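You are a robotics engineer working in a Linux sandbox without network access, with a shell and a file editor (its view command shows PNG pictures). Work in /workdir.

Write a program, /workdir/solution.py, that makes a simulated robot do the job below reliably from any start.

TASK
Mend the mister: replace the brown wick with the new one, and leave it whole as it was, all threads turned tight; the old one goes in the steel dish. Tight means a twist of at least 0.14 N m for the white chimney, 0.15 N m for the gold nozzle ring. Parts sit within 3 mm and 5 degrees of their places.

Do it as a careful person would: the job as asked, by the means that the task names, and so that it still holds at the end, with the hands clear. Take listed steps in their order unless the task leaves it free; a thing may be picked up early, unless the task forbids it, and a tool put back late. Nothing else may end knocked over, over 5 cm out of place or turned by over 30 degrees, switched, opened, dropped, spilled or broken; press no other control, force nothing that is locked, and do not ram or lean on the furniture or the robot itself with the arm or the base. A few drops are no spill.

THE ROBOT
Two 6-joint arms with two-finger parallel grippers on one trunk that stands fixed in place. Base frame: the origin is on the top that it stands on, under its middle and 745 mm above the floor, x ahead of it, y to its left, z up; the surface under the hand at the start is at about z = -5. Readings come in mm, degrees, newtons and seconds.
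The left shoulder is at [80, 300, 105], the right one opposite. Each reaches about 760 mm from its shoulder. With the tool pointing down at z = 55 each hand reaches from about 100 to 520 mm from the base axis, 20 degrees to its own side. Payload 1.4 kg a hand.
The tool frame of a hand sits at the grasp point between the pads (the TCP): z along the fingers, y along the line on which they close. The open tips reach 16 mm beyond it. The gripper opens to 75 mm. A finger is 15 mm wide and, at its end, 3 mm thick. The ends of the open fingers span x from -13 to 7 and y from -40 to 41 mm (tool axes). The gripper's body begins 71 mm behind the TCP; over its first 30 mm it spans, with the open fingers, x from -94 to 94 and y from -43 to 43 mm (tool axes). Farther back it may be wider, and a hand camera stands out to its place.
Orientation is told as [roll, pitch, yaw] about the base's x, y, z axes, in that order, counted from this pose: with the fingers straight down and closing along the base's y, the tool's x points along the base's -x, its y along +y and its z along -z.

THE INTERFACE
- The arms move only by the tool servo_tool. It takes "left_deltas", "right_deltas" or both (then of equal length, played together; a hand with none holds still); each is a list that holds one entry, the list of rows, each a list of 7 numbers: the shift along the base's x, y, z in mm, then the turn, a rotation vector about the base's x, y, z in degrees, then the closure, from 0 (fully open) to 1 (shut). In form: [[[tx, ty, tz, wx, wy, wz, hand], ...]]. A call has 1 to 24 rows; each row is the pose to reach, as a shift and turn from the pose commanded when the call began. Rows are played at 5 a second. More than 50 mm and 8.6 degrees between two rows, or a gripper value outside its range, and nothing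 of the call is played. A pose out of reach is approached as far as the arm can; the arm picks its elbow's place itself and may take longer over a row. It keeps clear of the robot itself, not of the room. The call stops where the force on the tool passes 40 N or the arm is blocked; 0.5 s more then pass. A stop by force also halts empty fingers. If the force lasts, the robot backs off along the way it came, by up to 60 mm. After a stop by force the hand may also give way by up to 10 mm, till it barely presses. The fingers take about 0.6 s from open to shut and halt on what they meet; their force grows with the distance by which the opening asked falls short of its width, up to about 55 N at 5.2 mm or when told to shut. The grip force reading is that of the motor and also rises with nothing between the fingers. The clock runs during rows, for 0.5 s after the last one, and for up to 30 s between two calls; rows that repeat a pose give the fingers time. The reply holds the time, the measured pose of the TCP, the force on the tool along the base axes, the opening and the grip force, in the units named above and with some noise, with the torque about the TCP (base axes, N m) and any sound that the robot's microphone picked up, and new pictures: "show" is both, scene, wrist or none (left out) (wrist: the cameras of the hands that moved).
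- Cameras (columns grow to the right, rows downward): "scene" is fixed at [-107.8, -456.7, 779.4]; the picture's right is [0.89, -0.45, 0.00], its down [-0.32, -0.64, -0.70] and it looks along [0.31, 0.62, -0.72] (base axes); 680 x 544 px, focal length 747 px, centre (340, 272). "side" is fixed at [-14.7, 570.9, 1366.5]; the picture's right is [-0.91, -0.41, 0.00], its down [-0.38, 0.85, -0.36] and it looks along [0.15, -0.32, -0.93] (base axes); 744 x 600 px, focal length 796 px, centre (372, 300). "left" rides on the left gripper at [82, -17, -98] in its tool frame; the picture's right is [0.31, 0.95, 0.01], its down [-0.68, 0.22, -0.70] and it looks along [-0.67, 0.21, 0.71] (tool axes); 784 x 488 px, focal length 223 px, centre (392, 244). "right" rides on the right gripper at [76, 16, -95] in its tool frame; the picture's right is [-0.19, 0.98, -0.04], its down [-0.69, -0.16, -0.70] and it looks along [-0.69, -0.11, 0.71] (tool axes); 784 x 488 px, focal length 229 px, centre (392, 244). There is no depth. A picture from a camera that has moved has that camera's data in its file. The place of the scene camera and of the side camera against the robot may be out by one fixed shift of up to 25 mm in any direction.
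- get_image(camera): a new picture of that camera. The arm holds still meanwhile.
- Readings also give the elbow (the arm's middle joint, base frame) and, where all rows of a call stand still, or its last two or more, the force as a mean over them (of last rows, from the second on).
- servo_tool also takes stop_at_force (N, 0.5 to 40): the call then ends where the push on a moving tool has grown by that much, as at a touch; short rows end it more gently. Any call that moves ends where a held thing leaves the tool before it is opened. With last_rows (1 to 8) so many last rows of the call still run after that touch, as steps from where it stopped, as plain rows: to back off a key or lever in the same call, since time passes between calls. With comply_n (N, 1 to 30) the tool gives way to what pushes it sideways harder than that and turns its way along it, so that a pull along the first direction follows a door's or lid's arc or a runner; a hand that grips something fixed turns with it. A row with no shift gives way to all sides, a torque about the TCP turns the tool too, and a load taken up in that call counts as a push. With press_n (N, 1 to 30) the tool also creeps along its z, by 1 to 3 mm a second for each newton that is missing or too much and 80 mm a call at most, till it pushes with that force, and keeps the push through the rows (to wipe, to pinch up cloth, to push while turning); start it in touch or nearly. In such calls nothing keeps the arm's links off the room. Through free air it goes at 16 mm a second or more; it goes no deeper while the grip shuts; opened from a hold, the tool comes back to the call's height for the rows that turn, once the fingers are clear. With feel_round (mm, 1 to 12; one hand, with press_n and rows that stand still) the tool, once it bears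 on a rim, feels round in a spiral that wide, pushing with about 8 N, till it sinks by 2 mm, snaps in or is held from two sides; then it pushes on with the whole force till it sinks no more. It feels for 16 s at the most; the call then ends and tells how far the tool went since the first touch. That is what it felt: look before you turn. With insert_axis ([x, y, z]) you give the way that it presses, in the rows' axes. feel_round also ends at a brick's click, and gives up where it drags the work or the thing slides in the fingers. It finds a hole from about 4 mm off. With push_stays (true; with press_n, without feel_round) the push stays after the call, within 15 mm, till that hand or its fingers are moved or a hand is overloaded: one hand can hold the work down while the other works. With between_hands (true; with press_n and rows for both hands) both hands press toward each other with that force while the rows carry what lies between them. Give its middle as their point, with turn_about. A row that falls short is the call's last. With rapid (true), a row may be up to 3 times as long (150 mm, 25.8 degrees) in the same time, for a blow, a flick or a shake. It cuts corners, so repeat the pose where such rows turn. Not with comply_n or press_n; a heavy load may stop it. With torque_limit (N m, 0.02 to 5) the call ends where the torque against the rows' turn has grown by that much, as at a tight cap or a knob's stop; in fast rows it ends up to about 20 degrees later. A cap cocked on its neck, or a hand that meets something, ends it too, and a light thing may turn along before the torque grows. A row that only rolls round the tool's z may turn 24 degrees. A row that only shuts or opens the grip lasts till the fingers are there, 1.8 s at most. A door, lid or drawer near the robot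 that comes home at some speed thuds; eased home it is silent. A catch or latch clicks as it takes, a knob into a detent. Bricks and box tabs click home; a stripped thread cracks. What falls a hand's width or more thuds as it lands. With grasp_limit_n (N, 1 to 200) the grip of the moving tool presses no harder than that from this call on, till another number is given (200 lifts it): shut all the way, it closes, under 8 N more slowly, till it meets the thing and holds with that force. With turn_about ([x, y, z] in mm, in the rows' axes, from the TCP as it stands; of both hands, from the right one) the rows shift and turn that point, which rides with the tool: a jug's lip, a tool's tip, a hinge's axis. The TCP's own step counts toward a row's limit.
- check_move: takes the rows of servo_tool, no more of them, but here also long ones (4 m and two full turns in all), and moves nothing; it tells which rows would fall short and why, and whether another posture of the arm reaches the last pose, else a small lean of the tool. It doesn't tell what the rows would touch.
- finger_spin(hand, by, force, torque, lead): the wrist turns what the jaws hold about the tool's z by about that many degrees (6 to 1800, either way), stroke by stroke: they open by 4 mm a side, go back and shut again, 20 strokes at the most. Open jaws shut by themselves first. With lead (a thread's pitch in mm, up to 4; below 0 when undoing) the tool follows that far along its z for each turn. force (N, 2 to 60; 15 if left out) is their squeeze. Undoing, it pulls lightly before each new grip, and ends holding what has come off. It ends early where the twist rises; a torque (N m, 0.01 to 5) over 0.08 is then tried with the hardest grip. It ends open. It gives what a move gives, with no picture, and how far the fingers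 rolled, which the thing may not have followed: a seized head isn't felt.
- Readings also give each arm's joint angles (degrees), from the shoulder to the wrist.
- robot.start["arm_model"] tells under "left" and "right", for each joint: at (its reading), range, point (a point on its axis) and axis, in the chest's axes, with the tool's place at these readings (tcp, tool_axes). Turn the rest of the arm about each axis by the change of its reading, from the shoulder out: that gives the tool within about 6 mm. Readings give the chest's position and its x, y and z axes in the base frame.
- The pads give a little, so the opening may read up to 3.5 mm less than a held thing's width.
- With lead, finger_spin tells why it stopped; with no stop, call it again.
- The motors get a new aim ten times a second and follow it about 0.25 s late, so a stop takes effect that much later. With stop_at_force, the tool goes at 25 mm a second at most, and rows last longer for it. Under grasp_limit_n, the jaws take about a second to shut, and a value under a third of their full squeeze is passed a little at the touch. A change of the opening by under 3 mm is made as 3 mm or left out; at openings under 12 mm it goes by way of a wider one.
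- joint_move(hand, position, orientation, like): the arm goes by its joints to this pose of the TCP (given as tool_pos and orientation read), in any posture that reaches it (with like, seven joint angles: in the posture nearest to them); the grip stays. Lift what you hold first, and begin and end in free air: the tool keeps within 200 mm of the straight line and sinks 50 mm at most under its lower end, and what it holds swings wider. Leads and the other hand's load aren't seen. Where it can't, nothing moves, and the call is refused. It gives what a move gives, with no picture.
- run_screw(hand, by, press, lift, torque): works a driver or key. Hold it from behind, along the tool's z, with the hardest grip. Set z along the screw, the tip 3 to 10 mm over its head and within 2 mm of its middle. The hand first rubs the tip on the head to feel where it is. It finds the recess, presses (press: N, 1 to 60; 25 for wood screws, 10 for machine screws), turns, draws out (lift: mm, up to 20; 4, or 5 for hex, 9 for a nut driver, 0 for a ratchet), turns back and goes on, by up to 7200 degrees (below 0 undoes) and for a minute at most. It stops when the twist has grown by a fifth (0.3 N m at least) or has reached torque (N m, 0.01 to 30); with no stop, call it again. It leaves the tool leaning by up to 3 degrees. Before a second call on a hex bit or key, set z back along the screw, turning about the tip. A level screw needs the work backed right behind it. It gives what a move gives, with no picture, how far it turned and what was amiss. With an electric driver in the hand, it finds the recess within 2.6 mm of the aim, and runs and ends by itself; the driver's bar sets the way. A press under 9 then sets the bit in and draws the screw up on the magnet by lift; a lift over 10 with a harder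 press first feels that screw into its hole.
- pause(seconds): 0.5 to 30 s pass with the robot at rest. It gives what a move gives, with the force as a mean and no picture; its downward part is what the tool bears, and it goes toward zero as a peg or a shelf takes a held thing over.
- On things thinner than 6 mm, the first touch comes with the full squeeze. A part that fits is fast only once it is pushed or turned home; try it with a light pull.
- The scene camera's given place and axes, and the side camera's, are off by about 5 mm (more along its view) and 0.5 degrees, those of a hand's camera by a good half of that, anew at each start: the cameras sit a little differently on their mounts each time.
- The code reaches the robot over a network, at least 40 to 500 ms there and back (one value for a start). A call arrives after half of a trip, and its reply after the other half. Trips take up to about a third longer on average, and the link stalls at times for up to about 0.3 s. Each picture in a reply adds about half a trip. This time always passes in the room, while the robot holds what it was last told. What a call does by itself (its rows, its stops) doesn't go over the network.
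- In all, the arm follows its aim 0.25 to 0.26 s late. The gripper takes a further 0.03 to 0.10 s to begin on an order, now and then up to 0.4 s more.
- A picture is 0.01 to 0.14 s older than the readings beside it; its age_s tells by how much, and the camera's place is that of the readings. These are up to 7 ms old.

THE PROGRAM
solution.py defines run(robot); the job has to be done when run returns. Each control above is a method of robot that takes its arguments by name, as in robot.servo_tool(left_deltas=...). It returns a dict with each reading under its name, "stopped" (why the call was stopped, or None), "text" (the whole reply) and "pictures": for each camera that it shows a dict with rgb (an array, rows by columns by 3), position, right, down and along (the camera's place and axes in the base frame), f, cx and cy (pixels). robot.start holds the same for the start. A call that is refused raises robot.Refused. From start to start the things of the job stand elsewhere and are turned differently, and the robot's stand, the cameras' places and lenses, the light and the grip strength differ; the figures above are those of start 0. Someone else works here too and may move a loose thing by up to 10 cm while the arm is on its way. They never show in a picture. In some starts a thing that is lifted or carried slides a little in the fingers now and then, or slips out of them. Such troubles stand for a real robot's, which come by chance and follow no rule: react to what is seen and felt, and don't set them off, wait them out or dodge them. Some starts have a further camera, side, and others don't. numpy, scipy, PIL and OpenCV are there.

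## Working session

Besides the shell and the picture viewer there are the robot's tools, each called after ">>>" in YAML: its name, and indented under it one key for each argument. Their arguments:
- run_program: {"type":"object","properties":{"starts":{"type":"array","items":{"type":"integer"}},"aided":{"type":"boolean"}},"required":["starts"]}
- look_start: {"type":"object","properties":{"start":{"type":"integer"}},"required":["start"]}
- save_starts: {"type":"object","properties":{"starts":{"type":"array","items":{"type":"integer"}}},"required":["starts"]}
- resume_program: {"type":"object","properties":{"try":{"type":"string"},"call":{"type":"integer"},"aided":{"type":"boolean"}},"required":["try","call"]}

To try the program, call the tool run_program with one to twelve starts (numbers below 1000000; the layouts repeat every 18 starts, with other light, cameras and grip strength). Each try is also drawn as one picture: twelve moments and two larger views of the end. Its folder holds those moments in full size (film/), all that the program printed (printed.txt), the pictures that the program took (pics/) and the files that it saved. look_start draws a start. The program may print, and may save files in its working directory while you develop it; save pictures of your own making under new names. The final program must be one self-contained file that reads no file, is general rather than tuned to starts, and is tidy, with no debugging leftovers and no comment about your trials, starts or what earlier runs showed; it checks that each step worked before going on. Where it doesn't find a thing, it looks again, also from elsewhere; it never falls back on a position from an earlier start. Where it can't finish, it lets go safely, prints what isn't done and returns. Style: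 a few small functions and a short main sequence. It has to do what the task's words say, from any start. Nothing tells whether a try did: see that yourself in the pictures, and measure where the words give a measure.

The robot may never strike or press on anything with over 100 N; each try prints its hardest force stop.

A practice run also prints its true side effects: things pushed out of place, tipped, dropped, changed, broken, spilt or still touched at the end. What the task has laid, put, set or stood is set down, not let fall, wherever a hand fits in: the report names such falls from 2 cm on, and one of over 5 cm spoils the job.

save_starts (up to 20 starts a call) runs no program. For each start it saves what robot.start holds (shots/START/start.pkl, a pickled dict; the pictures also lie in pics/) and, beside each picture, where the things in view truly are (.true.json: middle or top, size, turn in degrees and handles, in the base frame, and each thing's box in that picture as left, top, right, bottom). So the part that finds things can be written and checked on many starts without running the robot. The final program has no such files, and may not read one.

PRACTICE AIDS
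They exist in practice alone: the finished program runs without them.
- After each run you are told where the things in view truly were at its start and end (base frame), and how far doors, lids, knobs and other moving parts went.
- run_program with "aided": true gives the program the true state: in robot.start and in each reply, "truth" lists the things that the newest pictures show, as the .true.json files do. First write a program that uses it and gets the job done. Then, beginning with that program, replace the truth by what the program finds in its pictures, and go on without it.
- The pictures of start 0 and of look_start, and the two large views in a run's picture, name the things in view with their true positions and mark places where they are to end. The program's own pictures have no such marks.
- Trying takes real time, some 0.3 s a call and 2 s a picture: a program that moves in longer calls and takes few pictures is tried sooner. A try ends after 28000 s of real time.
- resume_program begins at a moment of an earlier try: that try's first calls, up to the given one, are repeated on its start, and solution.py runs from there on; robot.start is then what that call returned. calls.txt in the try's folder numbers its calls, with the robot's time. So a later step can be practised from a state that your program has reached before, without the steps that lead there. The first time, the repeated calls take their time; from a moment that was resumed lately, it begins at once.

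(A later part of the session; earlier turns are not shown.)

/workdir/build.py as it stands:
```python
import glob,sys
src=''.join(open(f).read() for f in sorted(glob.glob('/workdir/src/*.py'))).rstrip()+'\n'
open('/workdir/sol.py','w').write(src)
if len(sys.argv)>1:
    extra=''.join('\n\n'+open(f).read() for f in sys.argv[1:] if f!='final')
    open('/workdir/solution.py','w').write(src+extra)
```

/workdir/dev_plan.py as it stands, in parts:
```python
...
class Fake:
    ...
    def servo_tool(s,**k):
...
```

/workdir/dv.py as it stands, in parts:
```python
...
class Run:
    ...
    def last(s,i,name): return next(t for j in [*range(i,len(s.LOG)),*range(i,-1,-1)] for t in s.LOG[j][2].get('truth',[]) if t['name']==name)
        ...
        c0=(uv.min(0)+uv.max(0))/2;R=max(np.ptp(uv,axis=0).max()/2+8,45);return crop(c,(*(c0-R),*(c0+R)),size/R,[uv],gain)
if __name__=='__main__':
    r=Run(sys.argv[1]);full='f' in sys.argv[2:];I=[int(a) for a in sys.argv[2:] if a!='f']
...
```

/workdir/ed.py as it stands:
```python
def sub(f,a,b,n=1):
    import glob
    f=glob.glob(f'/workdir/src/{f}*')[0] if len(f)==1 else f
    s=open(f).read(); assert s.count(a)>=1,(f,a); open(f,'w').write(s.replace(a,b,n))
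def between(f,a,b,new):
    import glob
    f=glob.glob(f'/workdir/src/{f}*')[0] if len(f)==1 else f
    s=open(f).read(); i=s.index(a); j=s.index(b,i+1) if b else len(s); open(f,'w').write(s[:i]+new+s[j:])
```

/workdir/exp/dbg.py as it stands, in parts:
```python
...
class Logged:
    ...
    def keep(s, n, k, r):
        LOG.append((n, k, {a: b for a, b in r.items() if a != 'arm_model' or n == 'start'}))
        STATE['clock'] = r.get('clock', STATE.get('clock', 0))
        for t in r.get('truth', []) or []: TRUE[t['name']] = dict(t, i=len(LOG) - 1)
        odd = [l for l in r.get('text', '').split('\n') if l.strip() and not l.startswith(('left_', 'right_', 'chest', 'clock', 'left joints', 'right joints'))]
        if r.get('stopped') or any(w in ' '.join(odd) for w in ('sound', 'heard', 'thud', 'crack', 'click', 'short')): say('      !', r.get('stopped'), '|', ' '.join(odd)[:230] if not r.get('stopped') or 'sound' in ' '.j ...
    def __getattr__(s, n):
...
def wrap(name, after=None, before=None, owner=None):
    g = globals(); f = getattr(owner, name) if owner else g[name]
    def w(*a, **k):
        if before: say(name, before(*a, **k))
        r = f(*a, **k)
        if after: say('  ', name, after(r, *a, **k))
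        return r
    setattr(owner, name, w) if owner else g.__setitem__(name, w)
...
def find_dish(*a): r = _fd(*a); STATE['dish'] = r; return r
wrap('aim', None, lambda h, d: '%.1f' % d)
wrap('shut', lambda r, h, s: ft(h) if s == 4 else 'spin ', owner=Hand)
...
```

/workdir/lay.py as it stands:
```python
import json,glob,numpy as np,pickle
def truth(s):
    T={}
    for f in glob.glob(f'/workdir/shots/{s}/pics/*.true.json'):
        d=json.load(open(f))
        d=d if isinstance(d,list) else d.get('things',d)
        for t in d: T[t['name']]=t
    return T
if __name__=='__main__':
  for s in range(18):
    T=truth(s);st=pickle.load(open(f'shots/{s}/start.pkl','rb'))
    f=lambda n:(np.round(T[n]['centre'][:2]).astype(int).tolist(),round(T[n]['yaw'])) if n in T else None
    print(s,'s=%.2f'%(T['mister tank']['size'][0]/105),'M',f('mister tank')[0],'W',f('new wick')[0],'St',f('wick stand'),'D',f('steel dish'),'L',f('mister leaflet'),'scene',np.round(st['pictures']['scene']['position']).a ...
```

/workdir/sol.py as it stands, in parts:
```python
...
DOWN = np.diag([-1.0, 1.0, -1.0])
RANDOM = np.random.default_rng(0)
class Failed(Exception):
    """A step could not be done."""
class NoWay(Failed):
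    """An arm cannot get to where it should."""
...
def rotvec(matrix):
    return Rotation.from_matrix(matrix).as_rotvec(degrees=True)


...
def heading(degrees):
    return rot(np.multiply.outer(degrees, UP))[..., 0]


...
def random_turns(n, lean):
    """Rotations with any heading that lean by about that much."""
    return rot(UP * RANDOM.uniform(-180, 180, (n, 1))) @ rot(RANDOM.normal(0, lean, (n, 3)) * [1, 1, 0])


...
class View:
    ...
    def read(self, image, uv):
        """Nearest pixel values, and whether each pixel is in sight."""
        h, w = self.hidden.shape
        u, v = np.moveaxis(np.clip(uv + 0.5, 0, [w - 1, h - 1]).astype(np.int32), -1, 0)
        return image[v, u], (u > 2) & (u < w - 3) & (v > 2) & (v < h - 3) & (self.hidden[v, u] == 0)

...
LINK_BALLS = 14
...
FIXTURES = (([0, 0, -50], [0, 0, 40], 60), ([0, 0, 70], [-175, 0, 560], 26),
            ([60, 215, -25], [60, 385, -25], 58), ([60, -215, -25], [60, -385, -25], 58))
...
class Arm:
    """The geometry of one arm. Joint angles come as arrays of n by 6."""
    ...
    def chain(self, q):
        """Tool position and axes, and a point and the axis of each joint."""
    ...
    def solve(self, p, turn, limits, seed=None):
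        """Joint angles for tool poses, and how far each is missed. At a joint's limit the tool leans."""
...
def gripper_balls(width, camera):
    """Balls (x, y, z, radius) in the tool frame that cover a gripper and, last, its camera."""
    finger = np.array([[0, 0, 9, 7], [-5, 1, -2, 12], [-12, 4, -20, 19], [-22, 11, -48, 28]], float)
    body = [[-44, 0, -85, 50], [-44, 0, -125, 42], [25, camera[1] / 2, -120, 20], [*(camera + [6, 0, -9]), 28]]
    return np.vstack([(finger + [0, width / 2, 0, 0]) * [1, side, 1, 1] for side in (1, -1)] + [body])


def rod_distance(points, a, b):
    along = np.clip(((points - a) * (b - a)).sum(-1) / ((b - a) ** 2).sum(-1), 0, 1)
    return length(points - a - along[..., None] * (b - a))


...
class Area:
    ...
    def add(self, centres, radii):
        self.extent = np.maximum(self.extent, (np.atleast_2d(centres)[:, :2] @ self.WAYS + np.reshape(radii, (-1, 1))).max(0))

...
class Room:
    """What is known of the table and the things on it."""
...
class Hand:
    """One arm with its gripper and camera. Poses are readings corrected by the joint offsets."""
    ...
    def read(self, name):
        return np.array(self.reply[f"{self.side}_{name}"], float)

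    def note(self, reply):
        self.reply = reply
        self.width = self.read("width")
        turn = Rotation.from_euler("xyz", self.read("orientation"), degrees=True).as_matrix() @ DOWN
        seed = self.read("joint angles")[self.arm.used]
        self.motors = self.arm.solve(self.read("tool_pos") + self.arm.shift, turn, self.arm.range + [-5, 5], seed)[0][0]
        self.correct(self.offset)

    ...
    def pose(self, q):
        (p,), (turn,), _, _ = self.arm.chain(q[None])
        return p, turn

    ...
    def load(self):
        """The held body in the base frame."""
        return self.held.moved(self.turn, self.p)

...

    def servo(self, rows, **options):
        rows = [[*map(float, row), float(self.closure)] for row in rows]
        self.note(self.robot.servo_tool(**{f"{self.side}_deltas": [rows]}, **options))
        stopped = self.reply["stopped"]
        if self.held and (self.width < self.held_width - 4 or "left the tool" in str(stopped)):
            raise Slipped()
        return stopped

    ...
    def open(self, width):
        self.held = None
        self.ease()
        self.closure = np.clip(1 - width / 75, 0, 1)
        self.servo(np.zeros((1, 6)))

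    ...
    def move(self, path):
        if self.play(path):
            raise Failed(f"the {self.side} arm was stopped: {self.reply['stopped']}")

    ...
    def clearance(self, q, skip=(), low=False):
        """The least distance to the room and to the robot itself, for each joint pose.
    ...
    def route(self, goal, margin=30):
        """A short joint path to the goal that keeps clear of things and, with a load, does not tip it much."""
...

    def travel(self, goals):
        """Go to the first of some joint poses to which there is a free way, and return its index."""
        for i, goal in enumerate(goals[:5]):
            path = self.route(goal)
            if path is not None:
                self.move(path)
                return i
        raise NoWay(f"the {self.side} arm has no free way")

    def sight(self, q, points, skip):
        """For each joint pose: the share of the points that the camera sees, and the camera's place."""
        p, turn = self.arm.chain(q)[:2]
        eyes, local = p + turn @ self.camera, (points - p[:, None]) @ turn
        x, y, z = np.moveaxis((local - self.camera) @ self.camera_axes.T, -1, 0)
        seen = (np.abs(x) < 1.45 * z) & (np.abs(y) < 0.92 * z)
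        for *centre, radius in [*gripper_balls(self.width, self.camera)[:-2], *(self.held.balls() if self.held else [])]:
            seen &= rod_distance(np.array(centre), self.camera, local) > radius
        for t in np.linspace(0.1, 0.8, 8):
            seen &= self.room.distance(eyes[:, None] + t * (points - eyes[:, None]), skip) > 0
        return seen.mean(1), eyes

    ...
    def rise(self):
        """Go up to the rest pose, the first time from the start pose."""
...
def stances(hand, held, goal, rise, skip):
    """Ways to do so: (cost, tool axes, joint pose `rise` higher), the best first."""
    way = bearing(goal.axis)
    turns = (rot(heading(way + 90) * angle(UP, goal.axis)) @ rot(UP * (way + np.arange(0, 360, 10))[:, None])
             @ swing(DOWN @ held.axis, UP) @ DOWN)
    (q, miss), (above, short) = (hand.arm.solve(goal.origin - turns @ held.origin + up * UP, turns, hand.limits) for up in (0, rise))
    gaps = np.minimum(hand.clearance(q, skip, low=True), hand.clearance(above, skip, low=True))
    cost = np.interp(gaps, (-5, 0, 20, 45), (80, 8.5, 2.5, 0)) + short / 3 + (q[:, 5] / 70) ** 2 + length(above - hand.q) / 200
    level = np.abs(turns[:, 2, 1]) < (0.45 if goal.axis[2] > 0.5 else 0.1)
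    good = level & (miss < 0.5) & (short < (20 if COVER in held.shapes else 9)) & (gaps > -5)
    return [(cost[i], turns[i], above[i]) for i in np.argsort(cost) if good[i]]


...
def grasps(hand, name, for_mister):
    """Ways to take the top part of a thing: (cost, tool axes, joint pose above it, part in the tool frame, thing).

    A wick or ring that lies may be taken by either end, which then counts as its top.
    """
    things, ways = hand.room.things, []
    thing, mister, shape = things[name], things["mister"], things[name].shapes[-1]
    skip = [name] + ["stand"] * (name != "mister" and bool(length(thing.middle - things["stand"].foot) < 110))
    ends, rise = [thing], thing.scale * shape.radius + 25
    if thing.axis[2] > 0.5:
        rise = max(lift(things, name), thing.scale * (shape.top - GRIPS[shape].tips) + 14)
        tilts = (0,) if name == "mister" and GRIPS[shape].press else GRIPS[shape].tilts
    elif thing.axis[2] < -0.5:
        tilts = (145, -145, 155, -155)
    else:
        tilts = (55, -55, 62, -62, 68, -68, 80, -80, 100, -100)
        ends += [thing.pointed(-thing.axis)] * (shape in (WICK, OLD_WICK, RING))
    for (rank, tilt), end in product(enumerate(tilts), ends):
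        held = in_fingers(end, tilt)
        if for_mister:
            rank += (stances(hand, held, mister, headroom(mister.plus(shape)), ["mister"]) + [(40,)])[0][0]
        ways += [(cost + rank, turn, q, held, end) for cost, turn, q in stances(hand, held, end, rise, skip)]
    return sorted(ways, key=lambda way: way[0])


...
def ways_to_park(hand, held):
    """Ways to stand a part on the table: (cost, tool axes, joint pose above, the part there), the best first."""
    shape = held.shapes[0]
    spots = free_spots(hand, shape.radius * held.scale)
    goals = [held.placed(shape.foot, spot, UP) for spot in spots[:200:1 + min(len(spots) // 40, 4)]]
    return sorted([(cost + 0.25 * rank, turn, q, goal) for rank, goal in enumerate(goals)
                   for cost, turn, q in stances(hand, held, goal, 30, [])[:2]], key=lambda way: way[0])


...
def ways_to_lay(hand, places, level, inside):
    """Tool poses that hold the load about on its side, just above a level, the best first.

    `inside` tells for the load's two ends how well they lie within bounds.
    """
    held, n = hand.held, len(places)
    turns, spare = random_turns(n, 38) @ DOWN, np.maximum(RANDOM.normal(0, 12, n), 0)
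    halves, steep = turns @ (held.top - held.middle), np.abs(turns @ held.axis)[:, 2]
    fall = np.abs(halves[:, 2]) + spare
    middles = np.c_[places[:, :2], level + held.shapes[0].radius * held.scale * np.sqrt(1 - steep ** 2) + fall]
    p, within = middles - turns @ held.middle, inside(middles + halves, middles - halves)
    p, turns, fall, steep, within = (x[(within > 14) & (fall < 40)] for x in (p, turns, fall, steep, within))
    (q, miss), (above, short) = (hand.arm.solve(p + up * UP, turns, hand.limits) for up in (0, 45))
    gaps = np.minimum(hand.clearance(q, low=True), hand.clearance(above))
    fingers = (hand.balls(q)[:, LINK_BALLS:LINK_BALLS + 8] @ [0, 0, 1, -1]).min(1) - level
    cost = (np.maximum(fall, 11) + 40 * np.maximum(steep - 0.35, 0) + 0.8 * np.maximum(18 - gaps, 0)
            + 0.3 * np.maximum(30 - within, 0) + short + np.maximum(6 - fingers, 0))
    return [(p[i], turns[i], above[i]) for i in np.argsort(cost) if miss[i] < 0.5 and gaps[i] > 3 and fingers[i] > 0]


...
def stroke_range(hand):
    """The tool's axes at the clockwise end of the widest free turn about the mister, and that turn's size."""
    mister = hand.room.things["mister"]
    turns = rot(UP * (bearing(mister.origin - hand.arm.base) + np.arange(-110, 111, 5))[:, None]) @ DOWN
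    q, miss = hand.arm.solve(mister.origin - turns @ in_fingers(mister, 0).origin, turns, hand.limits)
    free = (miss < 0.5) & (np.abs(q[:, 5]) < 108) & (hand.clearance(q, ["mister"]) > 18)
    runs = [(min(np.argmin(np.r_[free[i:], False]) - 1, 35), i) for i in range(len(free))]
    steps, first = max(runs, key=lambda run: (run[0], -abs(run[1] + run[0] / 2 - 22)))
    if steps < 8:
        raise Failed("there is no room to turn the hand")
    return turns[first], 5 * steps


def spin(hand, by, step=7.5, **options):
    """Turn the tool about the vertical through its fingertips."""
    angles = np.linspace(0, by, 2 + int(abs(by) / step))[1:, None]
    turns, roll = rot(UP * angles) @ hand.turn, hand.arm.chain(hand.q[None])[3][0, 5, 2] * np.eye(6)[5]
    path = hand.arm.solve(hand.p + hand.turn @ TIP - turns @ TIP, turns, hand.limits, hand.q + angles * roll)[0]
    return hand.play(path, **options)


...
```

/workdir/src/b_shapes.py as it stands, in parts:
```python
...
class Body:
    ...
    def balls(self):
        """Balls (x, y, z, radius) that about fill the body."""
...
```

View /workdir/runs/023_start44/film/10_562s.png

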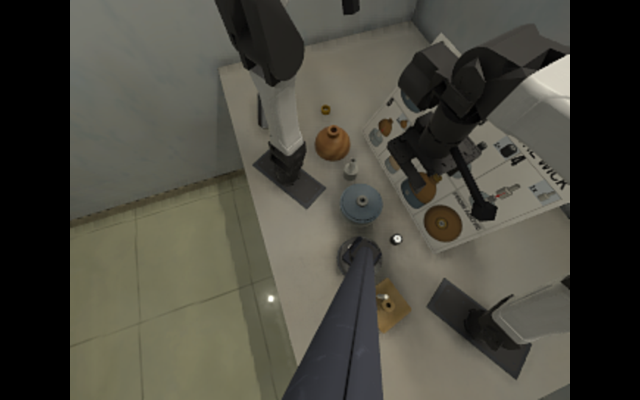

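```bash
cd /workdir && cat > exp/chk.py <<'E'
import pickle
def run(robot):
    room = Room(); left, right = hands = [Hand(robot, s, room) for s in ("left", "right")]; left.other, right.other = right, left
    R = []
    for h in hands:
        h.rise()
    for h, width in ((left, 75), (right, 36)):
        h.open(width); n = 40000
        turn = random_turns(n, 22) @ DOWN
        p = RANDOM.uniform([-150, -60, 15], [300, 520, 260], (n, 3)) * [1, np.sign(h.arm.base[1]), 1]
        q, miss = h.arm.solve(p, turn, h.limits); q = q[miss < 0.3]
        b = h.balls(q); c, r = b[..., :3], b[..., 3]
        trunk = np.min([rod_distance(c, np.array(x), np.array(y)) - z - r for x, y, z in FIXTURES[:2]], (0, 2))
        own = np.min([(rod_distance(c, a, e) - r - 30)[:, LINK_BALLS:] for a, e in ((h.arm.base, c[:, :1]), (c[:, :1], c[:, 5:6]))], (0, 2))
        pick = np.vstack([q[(trunk > -10) & (trunk < 70) & (own > 70)][:330], q[(own > -10) & (own < 60) & (trunk > 80)][:170]])
        for x in pick:
            p, t = h.pose(x)
            try: a = robot.check_move(**{h.side + '_deltas': [[[*map(float, np.r_[p - h.p, rotvec(t @ h.turn.T)]), float(h.closure)]]]})
            except robot.Refused as e: a = {'text': 'REFUSED ' + str(e)}
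            R.append((h.side, width, h.camera, x, a))
    pickle.dump(R, open('chk.pkl', 'wb'))
    seen = set()
    for r in R:
        k = ''.join(c for c in r[4]['text'] if c.isalpha())
        if k not in seen and len(seen) < 8: seen.add(k); print({a: str(b)[:420] for a, b in r[4].items()})
E
python3 build.py exp/chk.py
```

```text
(no output)
```

>>> run_program:
  starts: [44]
  aided: true

```text
start 44: the program ran to its end; ended at 210 s after 1006 calls; force stops 0; side effects: none; picture: runs/024_start44/film.png
truly, at the start (base frame, mm): mister tank middle [112.0, 81.0, 28.0], turned -130.0 degrees; new wick middle [-39.0, -88.0, 39.0], turned 15.0 degrees; wooden cover middle [112.0, 81.0, 81.0], turned -130.0 degrees; white chimney middle [112.0, 81.0, 88.0], turned -130.0 degrees; gold nozzle ring middle [112.0, 81.0, 126.0], turned -130.0 degrees; mist dish top [211.0, 494.0, 0.0], turned -133.0 degrees; steel dish middle [211.0, 494.0, 7.0], turned -133.0 degrees; mister leaflet middle [314.0, 3.0, 129.0], turned -117.0 degrees; wick stand middle [-43.0, -111.0, 12.0], turned -106.0 degrees
truly, at the end (base frame, mm): mister tank middle [112.0, 81.0, 28.0], turned -130.0 degrees; new wick middle [-39.0, -88.0, 39.0], turned 15.0 degrees; wooden cover middle [112.0, 81.0, 81.0], turned -130.0 degrees; white chimney middle [112.0, 81.0, 88.0], turned -130.0 degrees; gold nozzle ring middle [112.0, 81.0, 126.0], turned -130.0 degrees; mist dish top [211.0, 494.0, 0.0], turned -133.0 degrees; mister leaflet middle [314.0, 3.0, 129.0], turned -117.0 degrees; steel dish middle [211.0, 494.0, 7.0], turned -133.0 degrees
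na", 'pictures': '{}'}
{'stopped': 'None', 'text': 'left hand would fall short: row 1 (row 1: joint 6 at its end (1 is at the shoulder); short by 206.0 mm and 73.0 degrees; no clear posture reaches the last pose from here)', 'left hand would fall short': 'row 1 (row 1: joint 6 at its end (1 is at the shoulder); short by 206.0 mm and 73.0 degrees; no clear posture reaches the last pose from here)', 'truth': "[{'name': 'mister tank', 'centre': [112.0, 81.0, 28.0], 'size': [111.0, 111.0, 63.0], 'yaw': -130.0, 'tilt': 0, 'foot_top_z': [-4.0, 59.0]}, {'name': 'new wick', 'centre': [-39.0, -88.0, 39.0], 'size': [10.0, 10.0, 69.0], 'yaw': 15.0, 'tilt': 0, 'foot_top_z': [5.0, 74.0]}, {'name': 'wooden cover', 'centre': [112.0, 81.0, 81.0], 'size': [111.0, 111.0, 77.0], 'yaw': -130.0, 'tilt': 0, 'foot_top_z': [42.0, 119.0]}, {'na", 'pictures': '{}'}
{'stopped': 'None', 'text': "left hand would fall short: row 1 (row 1: the arm would meet the robot's body; short by 205.0 mm and 41.0 degrees; no clear posture reaches the last pose from here)", 'left hand would fall short': "row 1 (row 1: the arm would meet the robot's body; short by 205.0 mm and 41.0 degrees; no clear posture reaches the last pose from here)", 'truth': "[{'name': 'mister tank', 'centre': [112.0, 81.0, 28.0], 'size': [111.0, 111.0, 63.0], 'yaw': -130.0, 'tilt': 0, 'foot_top_z': [-4.0, 59.0]}, {'name': 'new wick', 'centre': [-39.0, -88.0, 39.0], 'size': [10.0, 10.0, 69.0], 'yaw': 15.0, 'tilt': 0, 'foot_top_z': [5.0, 74.0]}, {'name': 'wooden cover', 'centre': [112.0, 81.0, 81.0], 'size': [111.0, 111.0, 77.0], 'yaw': -130.0, 'tilt': 0, 'foot_top_z': [42.0, 119.0]}, {'na", 'pictures': '{}'}
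{'stopped': 'None', 'text': 'right hand would fall short: row 1 (row 1: joint 4 at its end (1 is at the shoulder); short by 236.0 mm and 96.0 degrees; another posture of the arm reaches the last pose)', 'right hand would fall short': 'row 1 (row 1: joint 4 at its end (1 is at the shoulder); short by 236.0 mm and 96.0 degrees; another posture of the arm reaches the last pose)', 'truth': "[{'name': 'mister tank', 'centre': [112.0, 81.0, 28.0], 'size': [111.0, 111.0, 63.0], 'yaw': -130.0, 'tilt': 0, 'foot_top_z': [-4.0, 59.0]}, {'name': 'new wick', 'centre': [-39.0, -88.0, 39.0], 'size': [10.0, 10.0, 69.0], 'yaw': 15.0, 'tilt': 0, 'foot_top_z': [5.0, 74.0]}, {'name': 'wooden cover', 'centre': [112.0, 81.0, 81.0], 'size': [111.0, 111.0, 77.0], 'yaw': -130.0, 'tilt': 0, 'foot_top_z': [42.0, 119.0]}, {'na", 'pictures': '{}'}
```

```bash
cd /workdir && cat > t25.py <<'E'
from dv import *
import re,collections
np.set_printoptions(precision=0,suppress=True,linewidth=200)
R=pickle.load(open('runs/024_start44/chk.pkl','rb'));st=pickle.load(open('shots/8/start.pkl','rb'));A={s:Arm(st,s) for s in('left','right')}
def lab(t):
    if 'fall short' not in t: return 'ok'
    return ('body' if 'meet' in t else 'lim')+('-other' if 'another posture' in t else '-lean' if 'lean' in t else '-none')
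if __name__=='__main__':
  C=collections.Counter(re.sub(r'-?[\d.]+','#',r[4]['text'])[5:] for r in R)
  for k,v in C.most_common(14): print(v,k[:230])
  print([k for r in R for k in r[4] if lab(r[4]['text'])=='ok'][:5])
  T=collections.defaultdict(collections.Counter)
  for s,w,cam,q,a in R:
    b=A[s].balls(q[None],gripper_balls(w,cam))[0];c,r=b[:,:3],b[:,3]
    g=np.array([rod_distance(c,np.array(x),np.array(y))-z-r for x,y,z in FIXTURES[:2]]+[np.where(np.arange(len(r))<14,999,rod_distance(c,x,y)-r-30) for x,y in((A[s].base,c[0]),(c[0],c[5]))]);j=np.unravel_index(g.argmin(),g.shape)
    T[(['foot','post','base','upper'][j[0]],int(g.min()//10*10))][lab(a['text'])]+=1
  for k in sorted(T): print(k,dict(T[k]))
E
python3 t25.py
```

```text
535  row is in reach
195  hand would fall short: row # (row #: joint # at its end (# is at the shoulder); short by # mm and # degrees; another posture of the arm reaches the last pose)
123 hand would fall short: row # (row #: joint # at its end (# is at the shoulder); short by # mm and # degrees; another posture of the arm reaches the last pose)
48 hand would fall short: row # (row #: the arm would meet the robot's body; short by # mm and # degrees; no clear posture reaches the last pose from here; it does with the tool turned by [#, #, #] degrees about the base axes)
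21 hand would fall short: row # (row #: the arm would meet the robot's body; short by # mm and # degrees; another posture of the arm reaches the last pose)
19  hand would fall short: row # (row #: joint # at its end (# is at the shoulder); short by # mm and # degrees; no clear posture reaches the last pose from here; it does with the tool turned by [#, #, #] degrees about the base axes)
13  hand would fall short: row # (row #: the arm would meet the robot's body; short by # mm and # degrees; no clear posture reaches the last pose from here; it does with the tool turned by [#, #, #] degrees about the base axes)
12 hand would fall short: row # (row #: joint # at its end (# is at the shoulder); short by # mm and # degrees; no clear posture reaches the last pose from here; it does with the tool turned by [#, #, #] degrees about the base axes)
10  hand would fall short: row # (row #: the arm would meet the robot's body; short by # mm and # degrees; another posture of the arm reaches the last pose)
6 hand would fall short: row # (row #: joint # at its end (# is at the shoulder); short by # mm and # degrees; no clear posture reaches the last pose from here)
6 hand would fall short: row # (row #: the arm would meet the robot's body; short by # mm and # degrees; no clear posture reaches the last pose from here)
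6  hand would fall short: row # (row #: joint # at its end (# is at the shoulder); short by # mm and # degrees; no clear posture reaches the last pose from here)
4  hand would fall short: row # (row #: the arm would meet the robot's body; short by # mm and # degrees; no clear posture reaches the last pose from here)
1  hand would fall short: row # (row #: joint #, # at its end (# is at the shoulder); short by # mm and # degrees; another posture of the arm reaches the last pose)
['stopped', 'text', 'every row is in reach', 'truth', 'pictures']
('base', -10) {'body-none': 8, 'lim-none': 4}
('base', 0) {'body-none': 10, 'lim-none': 7, 'lim-other': 1}
('base', 10) {'ok': 5, 'body-none': 7, 'lim-none': 4, 'lim-other': 1}
('base', 20) {'ok': 14, 'lim-other': 5, 'body-none': 3, 'body-other': 2, 'lim-none': 4}
('base', 30) {'ok': 15, 'body-none': 1, 'lim-other': 9, 'body-other': 1}
('base', 40) {'body-none': 1, 'ok': 16, 'lim-other': 4}
('base', 50) {'lim-other': 10, 'ok': 13, 'body-none': 1, 'lim-none': 1}
('foot', -10) {'ok': 19, 'lim-none': 4, 'body-none': 5, 'lim-other': 1}
('foot', 0) {'lim-other': 6, 'body-other': 3, 'ok': 12, 'lim-none': 1, 'body-none': 2}
('foot', 10) {'ok': 15, 'lim-other': 6}
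('foot', 20) {'ok': 17, 'lim-other': 3, 'body-other': 3}
('foot', 30) {'lim-other': 7, 'ok': 16, 'body-other': 1}
('foot', 40) {'ok': 18, 'lim-other': 6}
('foot', 50) {'ok': 25, 'lim-other': 2}
('foot', 60) {'ok': 28, 'body-other': 1, 'lim-other': 2}
('foot', 70) {'ok': 1}
('post', -20) {'ok': 1}
('post', -10) {'ok': 18, 'body-none': 16, 'lim-other': 27, 'body-other': 8, 'lim-none': 4}
('post', 0) {'ok': 31, 'lim-other': 33, 'body-other': 2, 'body-none': 6, 'lim-none': 2}
('post', 10) {'lim-other': 30, 'ok': 24, 'body-none': 1, 'body-other': 3}
('post', 20) {'ok': 24, 'lim-other': 26, 'body-other': 1}
('post', 30) {'ok': 30, 'lim-other': 22, 'body-other': 2}
('post', 40) {'lim-other': 22, 'ok': 24}
('post', 50) {'lim-other': 33, 'ok': 24}
('post', 60) {'lim-other': 17, 'ok': 25}
('upper', -10) {'ok': 1, 'lim-none': 7, 'body-none': 6, 'lim-other': 1}
('upper', 0) {'lim-other': 5, 'body-other': 2, 'body-none': 4, 'ok': 8}
('upper', 10) {'lim-other': 6, 'ok': 19, 'lim-none': 3}
('upper', 20) {'ok': 25, 'lim-other': 5, 'lim-none': 2, 'body-other': 1}
('upper', 30) {'lim-other': 4, 'ok': 14, 'body-other': 1}
('upper', 40) {'lim-other': 11, 'ok': 26}
('upper', 50) {'lim-other': 15, 'ok': 27}
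```

```bash
cd /workdir && cat > /tmp/e2.py <<'E'
import sys; sys.path.insert(0,'/workdir')
from ed import *
between('e','    def travel(','    def sight(','''    def allows(self, path):
        """Whether the robot's guard for its own body lets the arm through some joint poses, with play at the last."""
        p, turn = self.arm.chain(np.vstack([self.q, path, *[path[-1]] * 4]) - self.offset)[:2]
        p[-4:] += 3 * heading(np.arange(0, 360, 90))
        with suppress(self.robot.Refused):
            rows = self.deltas(np.c_[p[1:] - p[0], rotvec(turn[1:] @ turn[0].T)])
            return "robot's body" not in self.robot.check_move(**rows)["text"]

    def travel(self, goals):
        """Go to the first of some goals to which there is a free way, and return its index.

        A goal is a joint pose, which may be followed by the one that the arm will go to next.
        """
        ways = []
        for i, goal in enumerate(map(np.atleast_2d, goals[:40])):
            path = self.route(goal[0])
            if path is not None:
                ways.append((i, path))
                if self.allows(np.vstack([path[::len(path) // 16 + 1], goal])):
                    ways.reverse()
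                    break
            elif i - len(ways) > 3:
                break
        if not ways:
            raise NoWay(f"the {self.side} arm has no free way")
        self.move(ways[0][1])
        return ways[0][0]

''')
between('e','    def servo(','        stopped = self.reply','''    def deltas(self, rows):
        return {f"{self.side}_deltas": [[[*map(float, row), float(self.closure)] for row in rows]]}

    def servo(self, rows, **options):
        self.note(self.robot.servo_tool(**self.deltas(rows), **options))
''')
sub('g','(cost, tool axes, joint pose `rise` higher)','(cost, tool axes, joint poses `rise` higher and there)')
sub('g','return [(cost[i], turns[i], above[i]) for i','return [(cost[i], turns[i], (above[i], q[i])) for i')
sub('g','(cost, tool axes, joint pose above it, part in the tool frame, thing)','(cost, tool axes, joint poses, part in the tool frame, thing)')
sub('g','(cost, tool axes, joint pose above, the part there)','(cost, tool axes, joint poses, the part there)')
sub('g','return [(p[i], turns[i], above[i]) for i in np.argsort(cost) if miss[i] < 0.5 and gaps[i] > 3 and fingers[i] > 0]','''good = (miss < 0.5) & (gaps > 3) & (fingers > 0)
    return [(p[i], turns[i], (above[i], q[i])) for i in np.argsort(cost) if good[i]]''')
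between('g','    free = (miss < 0.5) & (np.abs(q[:, 5]) < 108)','def spin(','''    gaps = hand.clearance(q, ["mister"]) * (miss < 0.5) * (np.abs(q[:, 5]) < 108)
    for margin in (18, 28, 40, 10):
        runs = [(min(np.argmin(np.r_[gaps[i:], 0] > margin) - 1, 35), i) for i in range(len(gaps))]
        steps, first = max(runs, key=lambda run: (run[0], -abs(run[1] + run[0] / 2 - 22)))
        if steps >= 8 and (gaps[first:first + steps + 1].min() > 40 or hand.allows(q[first:first + steps + 1:2])):
            return turns[first], 5 * steps
    raise Failed("there is no room to turn the hand")


''')
s=open('/workdir/exp/dbg.py').read()
s=s.replace("wrap('aim',","wrap('allows', lambda r, h, p: 'spin ' if r else '%s %s' % (r, p[-1].round()), owner=Hand)\nwrap('aim',")
s=s.replace("        if r.get('stopped') or any(","        if n == 'check_move': return\n        if r.get('stopped') or any(")
open('/workdir/exp/dbg.py','w').write(s)
E
python3 /tmp/e2.py && python3 build.py exp/dbg.py && python3 -c "import solution" && echo ok; cat dev_plan.py
```

```text
ok
"""Planning check on a perfect kinematic fake robot with perfect vision."""
import sys,pickle,time,traceback
import sol
from sol import *
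from lay import truth
np.set_printoptions(precision=1,suppress=True,linewidth=200)
class Fake:
    Refused=KeyError
    def __init__(s,st):
        s.start=st;s.r={k:v for k,v in st.items() if k not in('pictures',)};s.arm={k:Arm(st,k) for k in('left','right')};s.n=0;s.w=None;s.rows=0
    def get_image(s,camera): s.n+=1;return s.start
    def servo_tool(s,**k):
        side='left' if 'left_deltas' in k else 'right';rows=np.array(k[side+'_deltas'][0]);A=s.arm[side];r=s.r=dict(s.r);s.rows+=len(rows)
        assert len(rows)<=24
        z=np.vstack([np.zeros(7),rows]);R=rot(z[:,3:6]);assert length(np.diff(z[:,:3],axis=0)).max()<50 and length(rotvec(R[1:]@R[:-1].transpose(0,2,1))).max()<8.6,'row'
        p0=np.array(r[side+'_tool_pos']);R0=Rotation.from_euler('xyz',r[side+'_orientation'],degrees=True).as_matrix()@DOWN
        q=np.array(r[side+'_joint angles'])[A.used]
        for row in rows[::3].tolist()+[rows[-1]]: q=A.solve(p0+row[:3],rot(row[3:6])@R0,A.range,q)[0][0]
        (p,),(T,),_,_=A.chain(q[None]);r[side+'_tool_pos']=p;r[side+'_orientation']=Rotation.from_matrix(T@DOWN).as_euler('xyz',degrees=True)
        r[side+'_joint angles']=np.insert(q,2,0);r[side+'_width']=75*(1-rows[-1][6]) if rows[-1][6]<1 else s.w
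        r['stopped']='tq' if 'torque_limit' in k else None;r[side+'_ft_torque']=[0,0,1];return r
def go(s,jit=0):
    T=truth(s);st=pickle.load(open(f'shots/{s}/start.pkl','rb'));rb=Fake(st);out=[];rng=np.random.default_rng(s+jit)
    Hand.FRICTION=np.zeros(6)
    def explore(robot,hands):
        room=hands[0].room;t=T['mister tank'];sc=t['size'][0]/105;o=np.r_[t['centre'][:2],t['foot_top_z'][0]];room.table=room.floor=o[2]
        room.things['mister']=Body(STACK,o,UP,sc);room.cover(o,100,170)
        w=np.r_[T['new wick']['centre'][:2],o[2]-3*sc];room.things['stand']=Body((STAND,WICK),w,UP,sc);room.cover(w,50,110)
        d=T['steel dish'];room.dish=Dish(np.r_[d['centre'][:2],o[2]+21],d['yaw'],d['size'][:2]);room.cover(room.dish.centre,90,120)
        l=T.get('mister leaflet',{'centre':[-230,-265],'yaw':85});room.leaflet=(np.r_[l['centre'][:2],o[2]],rot(UP*l['yaw']));room.cover(room.leaflet[0]+LEAFLET@room.leaflet[1].T,-10,0)
        h=min(hands,key=lambda h:length(h.arm.base-o));h.rise();out.append(h.side[0]);return h
    sol.explore=explore;sol.fit_thing=lambda *a,**k:0.0;sol.sits=lambda *a:True;sol.wick_in_dish=lambda h:True;sol.locate=lambda v,g,*a,**k:(1,g);sol.fit_held=lambda *a:None;sol.meet_dish=lambda *a:True
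    sol.calibrate=lambda *a:out.append('OTHER') or True
    Hand.view=lambda h:None
    def lower(h,p,turn,*a):
        h.move(h.line(p,turn));out.append('\n   %s@%s g%.0f'%(h.held.shapes[0].name[:6],h.load.foot[:2].round(),h.clearance(h.q[None],['mister'],True)[0])+(' fall%.0f'%(h.load.middle[2]-h.room.table-13) if h.held.shapes[0] is OLD_WICK else ''));return 0
    sol.lower=lower
    def cl(h,n,held):
        rb.w=GRIPS[held.shapes[0]].width*held.scale;x='[t%.0f g%.0f]'%(angle(held.axis,-UP),h.clearance(h.q[None],[n],True)[0])
        if n!='mister' or not GRIPS[held.shapes[0]].press: out.append(x)
        return clasp(h,n,held)
    sol.clasp=cl
    def sr(*a):
        r=stroke_range(*a)
        if r[1]<175 and 'R%d'%r[1] not in out: out.append('R%d'%r[1])
        return r
    sol.stroke_range=sr
    t0=time.time()
    try: run(rb)
    except Exception: out.append(traceback.format_exc()[-600:])
    print(s,' '.join(out).replace('\n   ','| '),'rows',rb.rows,'%.0fs'%(time.time()-t0),flush=True)
for s in sys.argv[1:]: go(int(s))
```

>>> run_program:
  starts: [44,62,46,48,49,50,53]
  aided: true

```text
start 44: the program ran to its end; ended at 1296 s after 776 calls; force stops 0; side effects: none; picture: runs/025_start44/film.png
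truly, at the start (base frame, mm): mister tank middle [112.0, 81.0, 28.0], turned -130.0 degrees; new wick middle [-39.0, -88.0, 39.0], turned 15.0 degrees; wooden cover middle [112.0, 81.0, 81.0], turned -130.0 degrees; white chimney middle [112.0, 81.0, 88.0], turned -130.0 degrees; gold nozzle ring middle [112.0, 81.0, 126.0], turned -130.0 degrees; mist dish top [211.0, 494.0, 0.0], turned -133.0 degrees; steel dish middle [211.0, 494.0, 7.0], turned -133.0 degrees; mister leaflet middle [314.0, 3.0, 129.0], turned -117.0 degrees; wick stand middle [-43.0, -111.0, 12.0], turned -106.0 degrees
truly, at the end (base frame, mm): mister tank middle [109.0, 82.0, 28.0], turned -130.0 degrees; new wick middle [110.0, 82.0, 42.0], turned 55.0 degrees; wooden cover middle [109.0, 82.0, 81.0], turned -123.0 degrees; white chimney middle [109.0, 82.0, 88.0], turned -16.0 degrees; gold nozzle ring middle [109.0, 82.0, 126.0], turned -12.0 degrees; mist dish top [212.0, 494.0, 0.0], turned -133.0 degrees; mister leaflet middle [314.0, 3.0, 129.0], turned -117.0 degrees; steel dish middle [212.0, 494.0, 7.0], turned -133.0 degrees
[]  776  1295 END cpu 118 pics 92

start 62: the program ran to its end; ended at 1236 s after 743 calls; force stops 0; side effects: none; picture: runs/025_start62/film.png
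truly, at the start (base frame, mm): mister tank middle [112.0, 81.0, 28.0], turned -130.0 degrees; new wick middle [-39.0, -88.0, 39.0], turned 15.0 degrees; wooden cover middle [112.0, 81.0, 81.0], turned -130.0 degrees; white chimney middle [112.0, 81.0, 88.0], turned -130.0 degrees; gold nozzle ring middle [112.0, 81.0, 126.0], turned -130.0 degrees; mist dish top [211.0, 494.0, 0.0], turned -133.0 degrees; steel dish middle [211.0, 494.0, 7.0], turned -133.0 degrees; mister leaflet middle [314.0, 3.0, 129.0], turned -117.0 degrees; wick stand middle [-43.0, -111.0, 12.0], turned -106.0 degrees
truly, at the end (base frame, mm): mister tank middle [108.0, 82.0, 28.0], turned -132.0 degrees; new wick middle [109.0, 82.0, 42.0], turned 33.0 degrees; wooden cover middle [108.0, 82.0, 81.0], turned -150.0 degrees; white chimney middle [108.0, 82.0, 88.0], turned -20.0 degrees; gold nozzle ring middle [108.0, 82.0, 126.0], turned 8.0 degrees; brown wick middle [201.0, 490.0, 5.0], turned 113.0 degrees; mist dish top [211.0, 494.0, 0.0], turned -133.0 degrees; mister leaflet middle [314.0, 3.0, 129.0], turned -117.0 degrees; steel dish middle [211.0, 494.0, 7.0], turned -133.0 degrees
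[]  743  1236 END cpu 112 pics 89

start 46: the program ran to its end; ended at 1065 s after 682 calls; force stops 0; side effects: none; picture: runs/025_start46/film.png
truly, at the start (base frame, mm): mister tank middle [167.0, 155.0, 32.0], turned -57.0 degrees; new wick middle [116.0, -102.0, 45.0], turned 119.0 degrees; wooden cover middle [167.0, 155.0, 89.0], turned -57.0 degrees; white chimney middle [167.0, 155.0, 97.0], turned -57.0 degrees; gold nozzle ring middle [167.0, 155.0, 137.0], turned -57.0 degrees; mist dish top [27.0, 507.0, 3.0], turned -69.0 degrees; steel dish middle [27.0, 507.0, 10.0], turned -69.0 degrees; mister leaflet middle [400.0, 233.0, 131.0], turned -66.0 degrees; wick stand middle [124.0, -121.0, 16.0], turned -84.0 degrees
truly, at the end (base frame, mm): mister tank middle [163.0, 155.0, 32.0], turned -60.0 degrees; new wick middle [163.0, 155.0, 48.0], turned 177.0 degrees; wooden cover middle [162.0, 155.0, 89.0], turned -31.0 degrees; white chimney middle [163.0, 155.0, 97.0], turned -81.0 degrees; gold nozzle ring middle [163.0, 155.0, 137.0], turned -83.0 degrees; brown wick middle [20.0, 523.0, 8.0], turned -79.0 degrees; mist dish top [27.0, 507.0, 3.0], turned -69.0 degrees; wick stand middle [125.0, -122.0, 16.0], turned -84.0 degrees; mister leaflet middle [400.0, 233.0, 131.0], turned -66.0 degrees; steel dish middle [27.0, 507.0, 10.0], turned -69.0 degrees
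[]  682  1065 END cpu 109 pics 80

start 48: the program ran to its end; ended at 1069 s after 648 calls; force stops 0; side effects: none; picture: runs/025_start48/film.png
truly, at the start (base frame, mm): mister tank middle [145.0, 75.0, 30.0], turned -155.0 degrees; new wick middle [89.0, -102.0, 41.0], turned 114.0 degrees; wooden cover middle [145.0, 75.0, 82.0], turned -155.0 degrees; white chimney middle [145.0, 75.0, 89.0], turned -155.0 degrees; gold nozzle ring middle [145.0, 75.0, 126.0], turned -155.0 degrees; mist dish top [168.0, 553.0, 2.0], turned -57.0 degrees; mister leaflet middle [450.0, 201.0, 131.0], turned -97.0 degrees; steel dish middle [168.0, 553.0, 9.0], turned -57.0 degrees; wick stand middle [105.0, -120.0, 15.0], turned -81.0 degrees
truly, at the end (base frame, mm): mister tank middle [146.0, 82.0, 30.0], turned -146.0 degrees; new wick middle [147.0, 82.0, 44.0], turned 142.0 degrees; wooden cover middle [147.0, 82.0, 82.0], turned -165.0 degrees; white chimney middle [146.0, 82.0, 89.0], turned 43.0 degrees; gold nozzle ring middle [146.0, 82.0, 126.0], turned 130.0 degrees; brown wick middle [152.0, 567.0, 7.0], turned -138.0 degrees; mist dish top [166.0, 555.0, 2.0], turned -57.0 degrees; mister leaflet middle [450.0, 201.0, 131.0], turned -97.0 degrees; wick stand middle [105.0, -120.0, 15.0], turned -81.0 degrees; steel dish middle [166.0, 555.0, 9.0], turned -57.0 degrees
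[]  648  1069 END cpu 100 pics 78

start 49: the program ran to its end; ended at 1166 s after 673 calls; force stops 0; side effects: none; picture: runs/025_start49/film.png
truly, at the start (base frame, mm): mister tank middle [180.0, 86.0, 27.0], turned -54.0 degrees; new wick middle [145.0, -54.0, 39.0], turned -46.0 degrees; wooden cover middle [180.0, 86.0, 80.0], turned -54.0 degrees; white chimney middle [180.0, 86.0, 88.0], turned -54.0 degrees; gold nozzle ring middle [180.0, 86.0, 125.0], turned -54.0 degrees; mist dish top [144.0, 475.0, 0.0], turned -70.0 degrees; mister leaflet middle [447.0, 242.0, 129.0], turned -99.0 degrees; steel dish middle [144.0, 475.0, 6.0], turned -70.0 degrees; wick stand middle [166.0, -74.0, 12.0], turned -73.0 degrees
truly, at the end (base frame, mm): mister tank middle [183.0, 79.0, 27.0], turned -57.0 degrees; new wick middle [183.0, 79.0, 42.0], turned -11.0 degrees; wooden cover middle [183.0, 79.0, 80.0], turned -60.0 degrees; white chimney middle [183.0, 79.0, 88.0], turned -104.0 degrees; gold nozzle ring middle [183.0, 79.0, 125.0], turned -64.0 degrees; brown wick middle [163.0, 479.0, 5.0], turned -140.0 degrees; mist dish top [144.0, 475.0, 0.0], turned -70.0 degrees; mister leaflet middle [447.0, 242.0, 129.0], turned -99.0 degrees; wick stand middle [166.0, -74.0, 12.0], turned -73.0 degrees; steel dish middle [144.0, 475.0, 6.0], turned -70.0 degrees
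[' chimney at ']  673  1166 END cpu 130 pics 84

start 50: the program ran to its end; ended at 1054 s after 634 calls; force stops 0; side effects: none; picture: runs/025_start50/film.png
truly, at the start (base frame, mm): mister tank middle [220.0, -111.0, 24.0], turned -90.0 degrees; new wick middle [144.0, -484.0, 36.0], turned 102.0 degrees; wooden cover middle [220.0, -111.0, 77.0], turned -90.0 degrees; white chimney middle [220.0, -111.0, 85.0], turned -90.0 degrees; gold nozzle ring middle [220.0, -111.0, 123.0], turned -90.0 degrees; mist dish top [157.0, 130.0, -3.0], turned -78.0 degrees; mister leaflet middle [464.0, -226.0, 126.0], turned -85.0 degrees; wick stand middle [125.0, -478.0, 9.0], turned -74.0 degrees; steel dish middle [157.0, 130.0, 3.0], turned -78.0 degrees
truly, at the end (base frame, mm): mister tank middle [219.0, -112.0, 24.0], turned -92.0 degrees; new wick middle [219.0, -112.0, 39.0], turned -150.0 degrees; wooden cover middle [219.0, -112.0, 77.0], turned -83.0 degrees; white chimney middle [219.0, -112.0, 85.0], turned 75.0 degrees; gold nozzle ring middle [219.0, -112.0, 123.0], turned -154.0 degrees; brown wick middle [160.0, 152.0, 2.0], turned 16.0 degrees; mist dish top [157.0, 130.0, -3.0], turned -78.0 degrees; mister leaflet middle [464.0, -226.0, 126.0], turned -85.0 degrees; steel dish middle [157.0, 130.0, 3.0], turned -78.0 degrees; wick stand middle [125.0, -478.0, 9.0], turned -74.0 degrees
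[]  634  1054 END cpu 100 pics 78

start 53: the program ran to its end; ended at 1161 s after 660 calls; force stops 0; side effects: none; picture: runs/025_start53/film.png
truly, at the start (base frame, mm): mister tank middle [170.0, -44.0, 27.0], turned 74.0 degrees; new wick middle [52.0, 119.0, 40.0], turned 101.0 degrees; wooden cover middle [170.0, -44.0, 83.0], turned 74.0 degrees; white chimney middle [170.0, -44.0, 91.0], turned 74.0 degrees; gold nozzle ring middle [170.0, -44.0, 131.0], turned 74.0 degrees; mist dish top [192.0, -467.0, -2.0], turned 76.0 degrees; steel dish middle [192.0, -467.0, 5.0], turned 76.0 degrees; wick stand middle [52.0, 119.0, 11.0], turned 97.0 degrees
truly, at the end (base frame, mm): mister tank middle [172.0, -45.0, 27.0], turned 70.0 degrees; new wick middle [172.0, -45.0, 43.0], turned 167.0 degrees; black mist head middle [171.0, -45.0, 73.0], turned 89.0 degrees; wooden cover middle [172.0, -45.0, 83.0], turned 6.0 degrees; white chimney middle [172.0, -45.0, 91.0], turned 6.0 degrees; gold nozzle ring middle [172.0, -45.0, 131.0], turned 50.0 degrees; brown wick middle [189.0, -474.0, 3.0], turned 0.0 degrees; mist dish top [193.0, -471.0, -2.0], turned 76.0 degrees; steel dish middle [193.0, -471.0, 5.0], turned 76.0 degrees
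[]  660  1161 END cpu 117 pics 82
```

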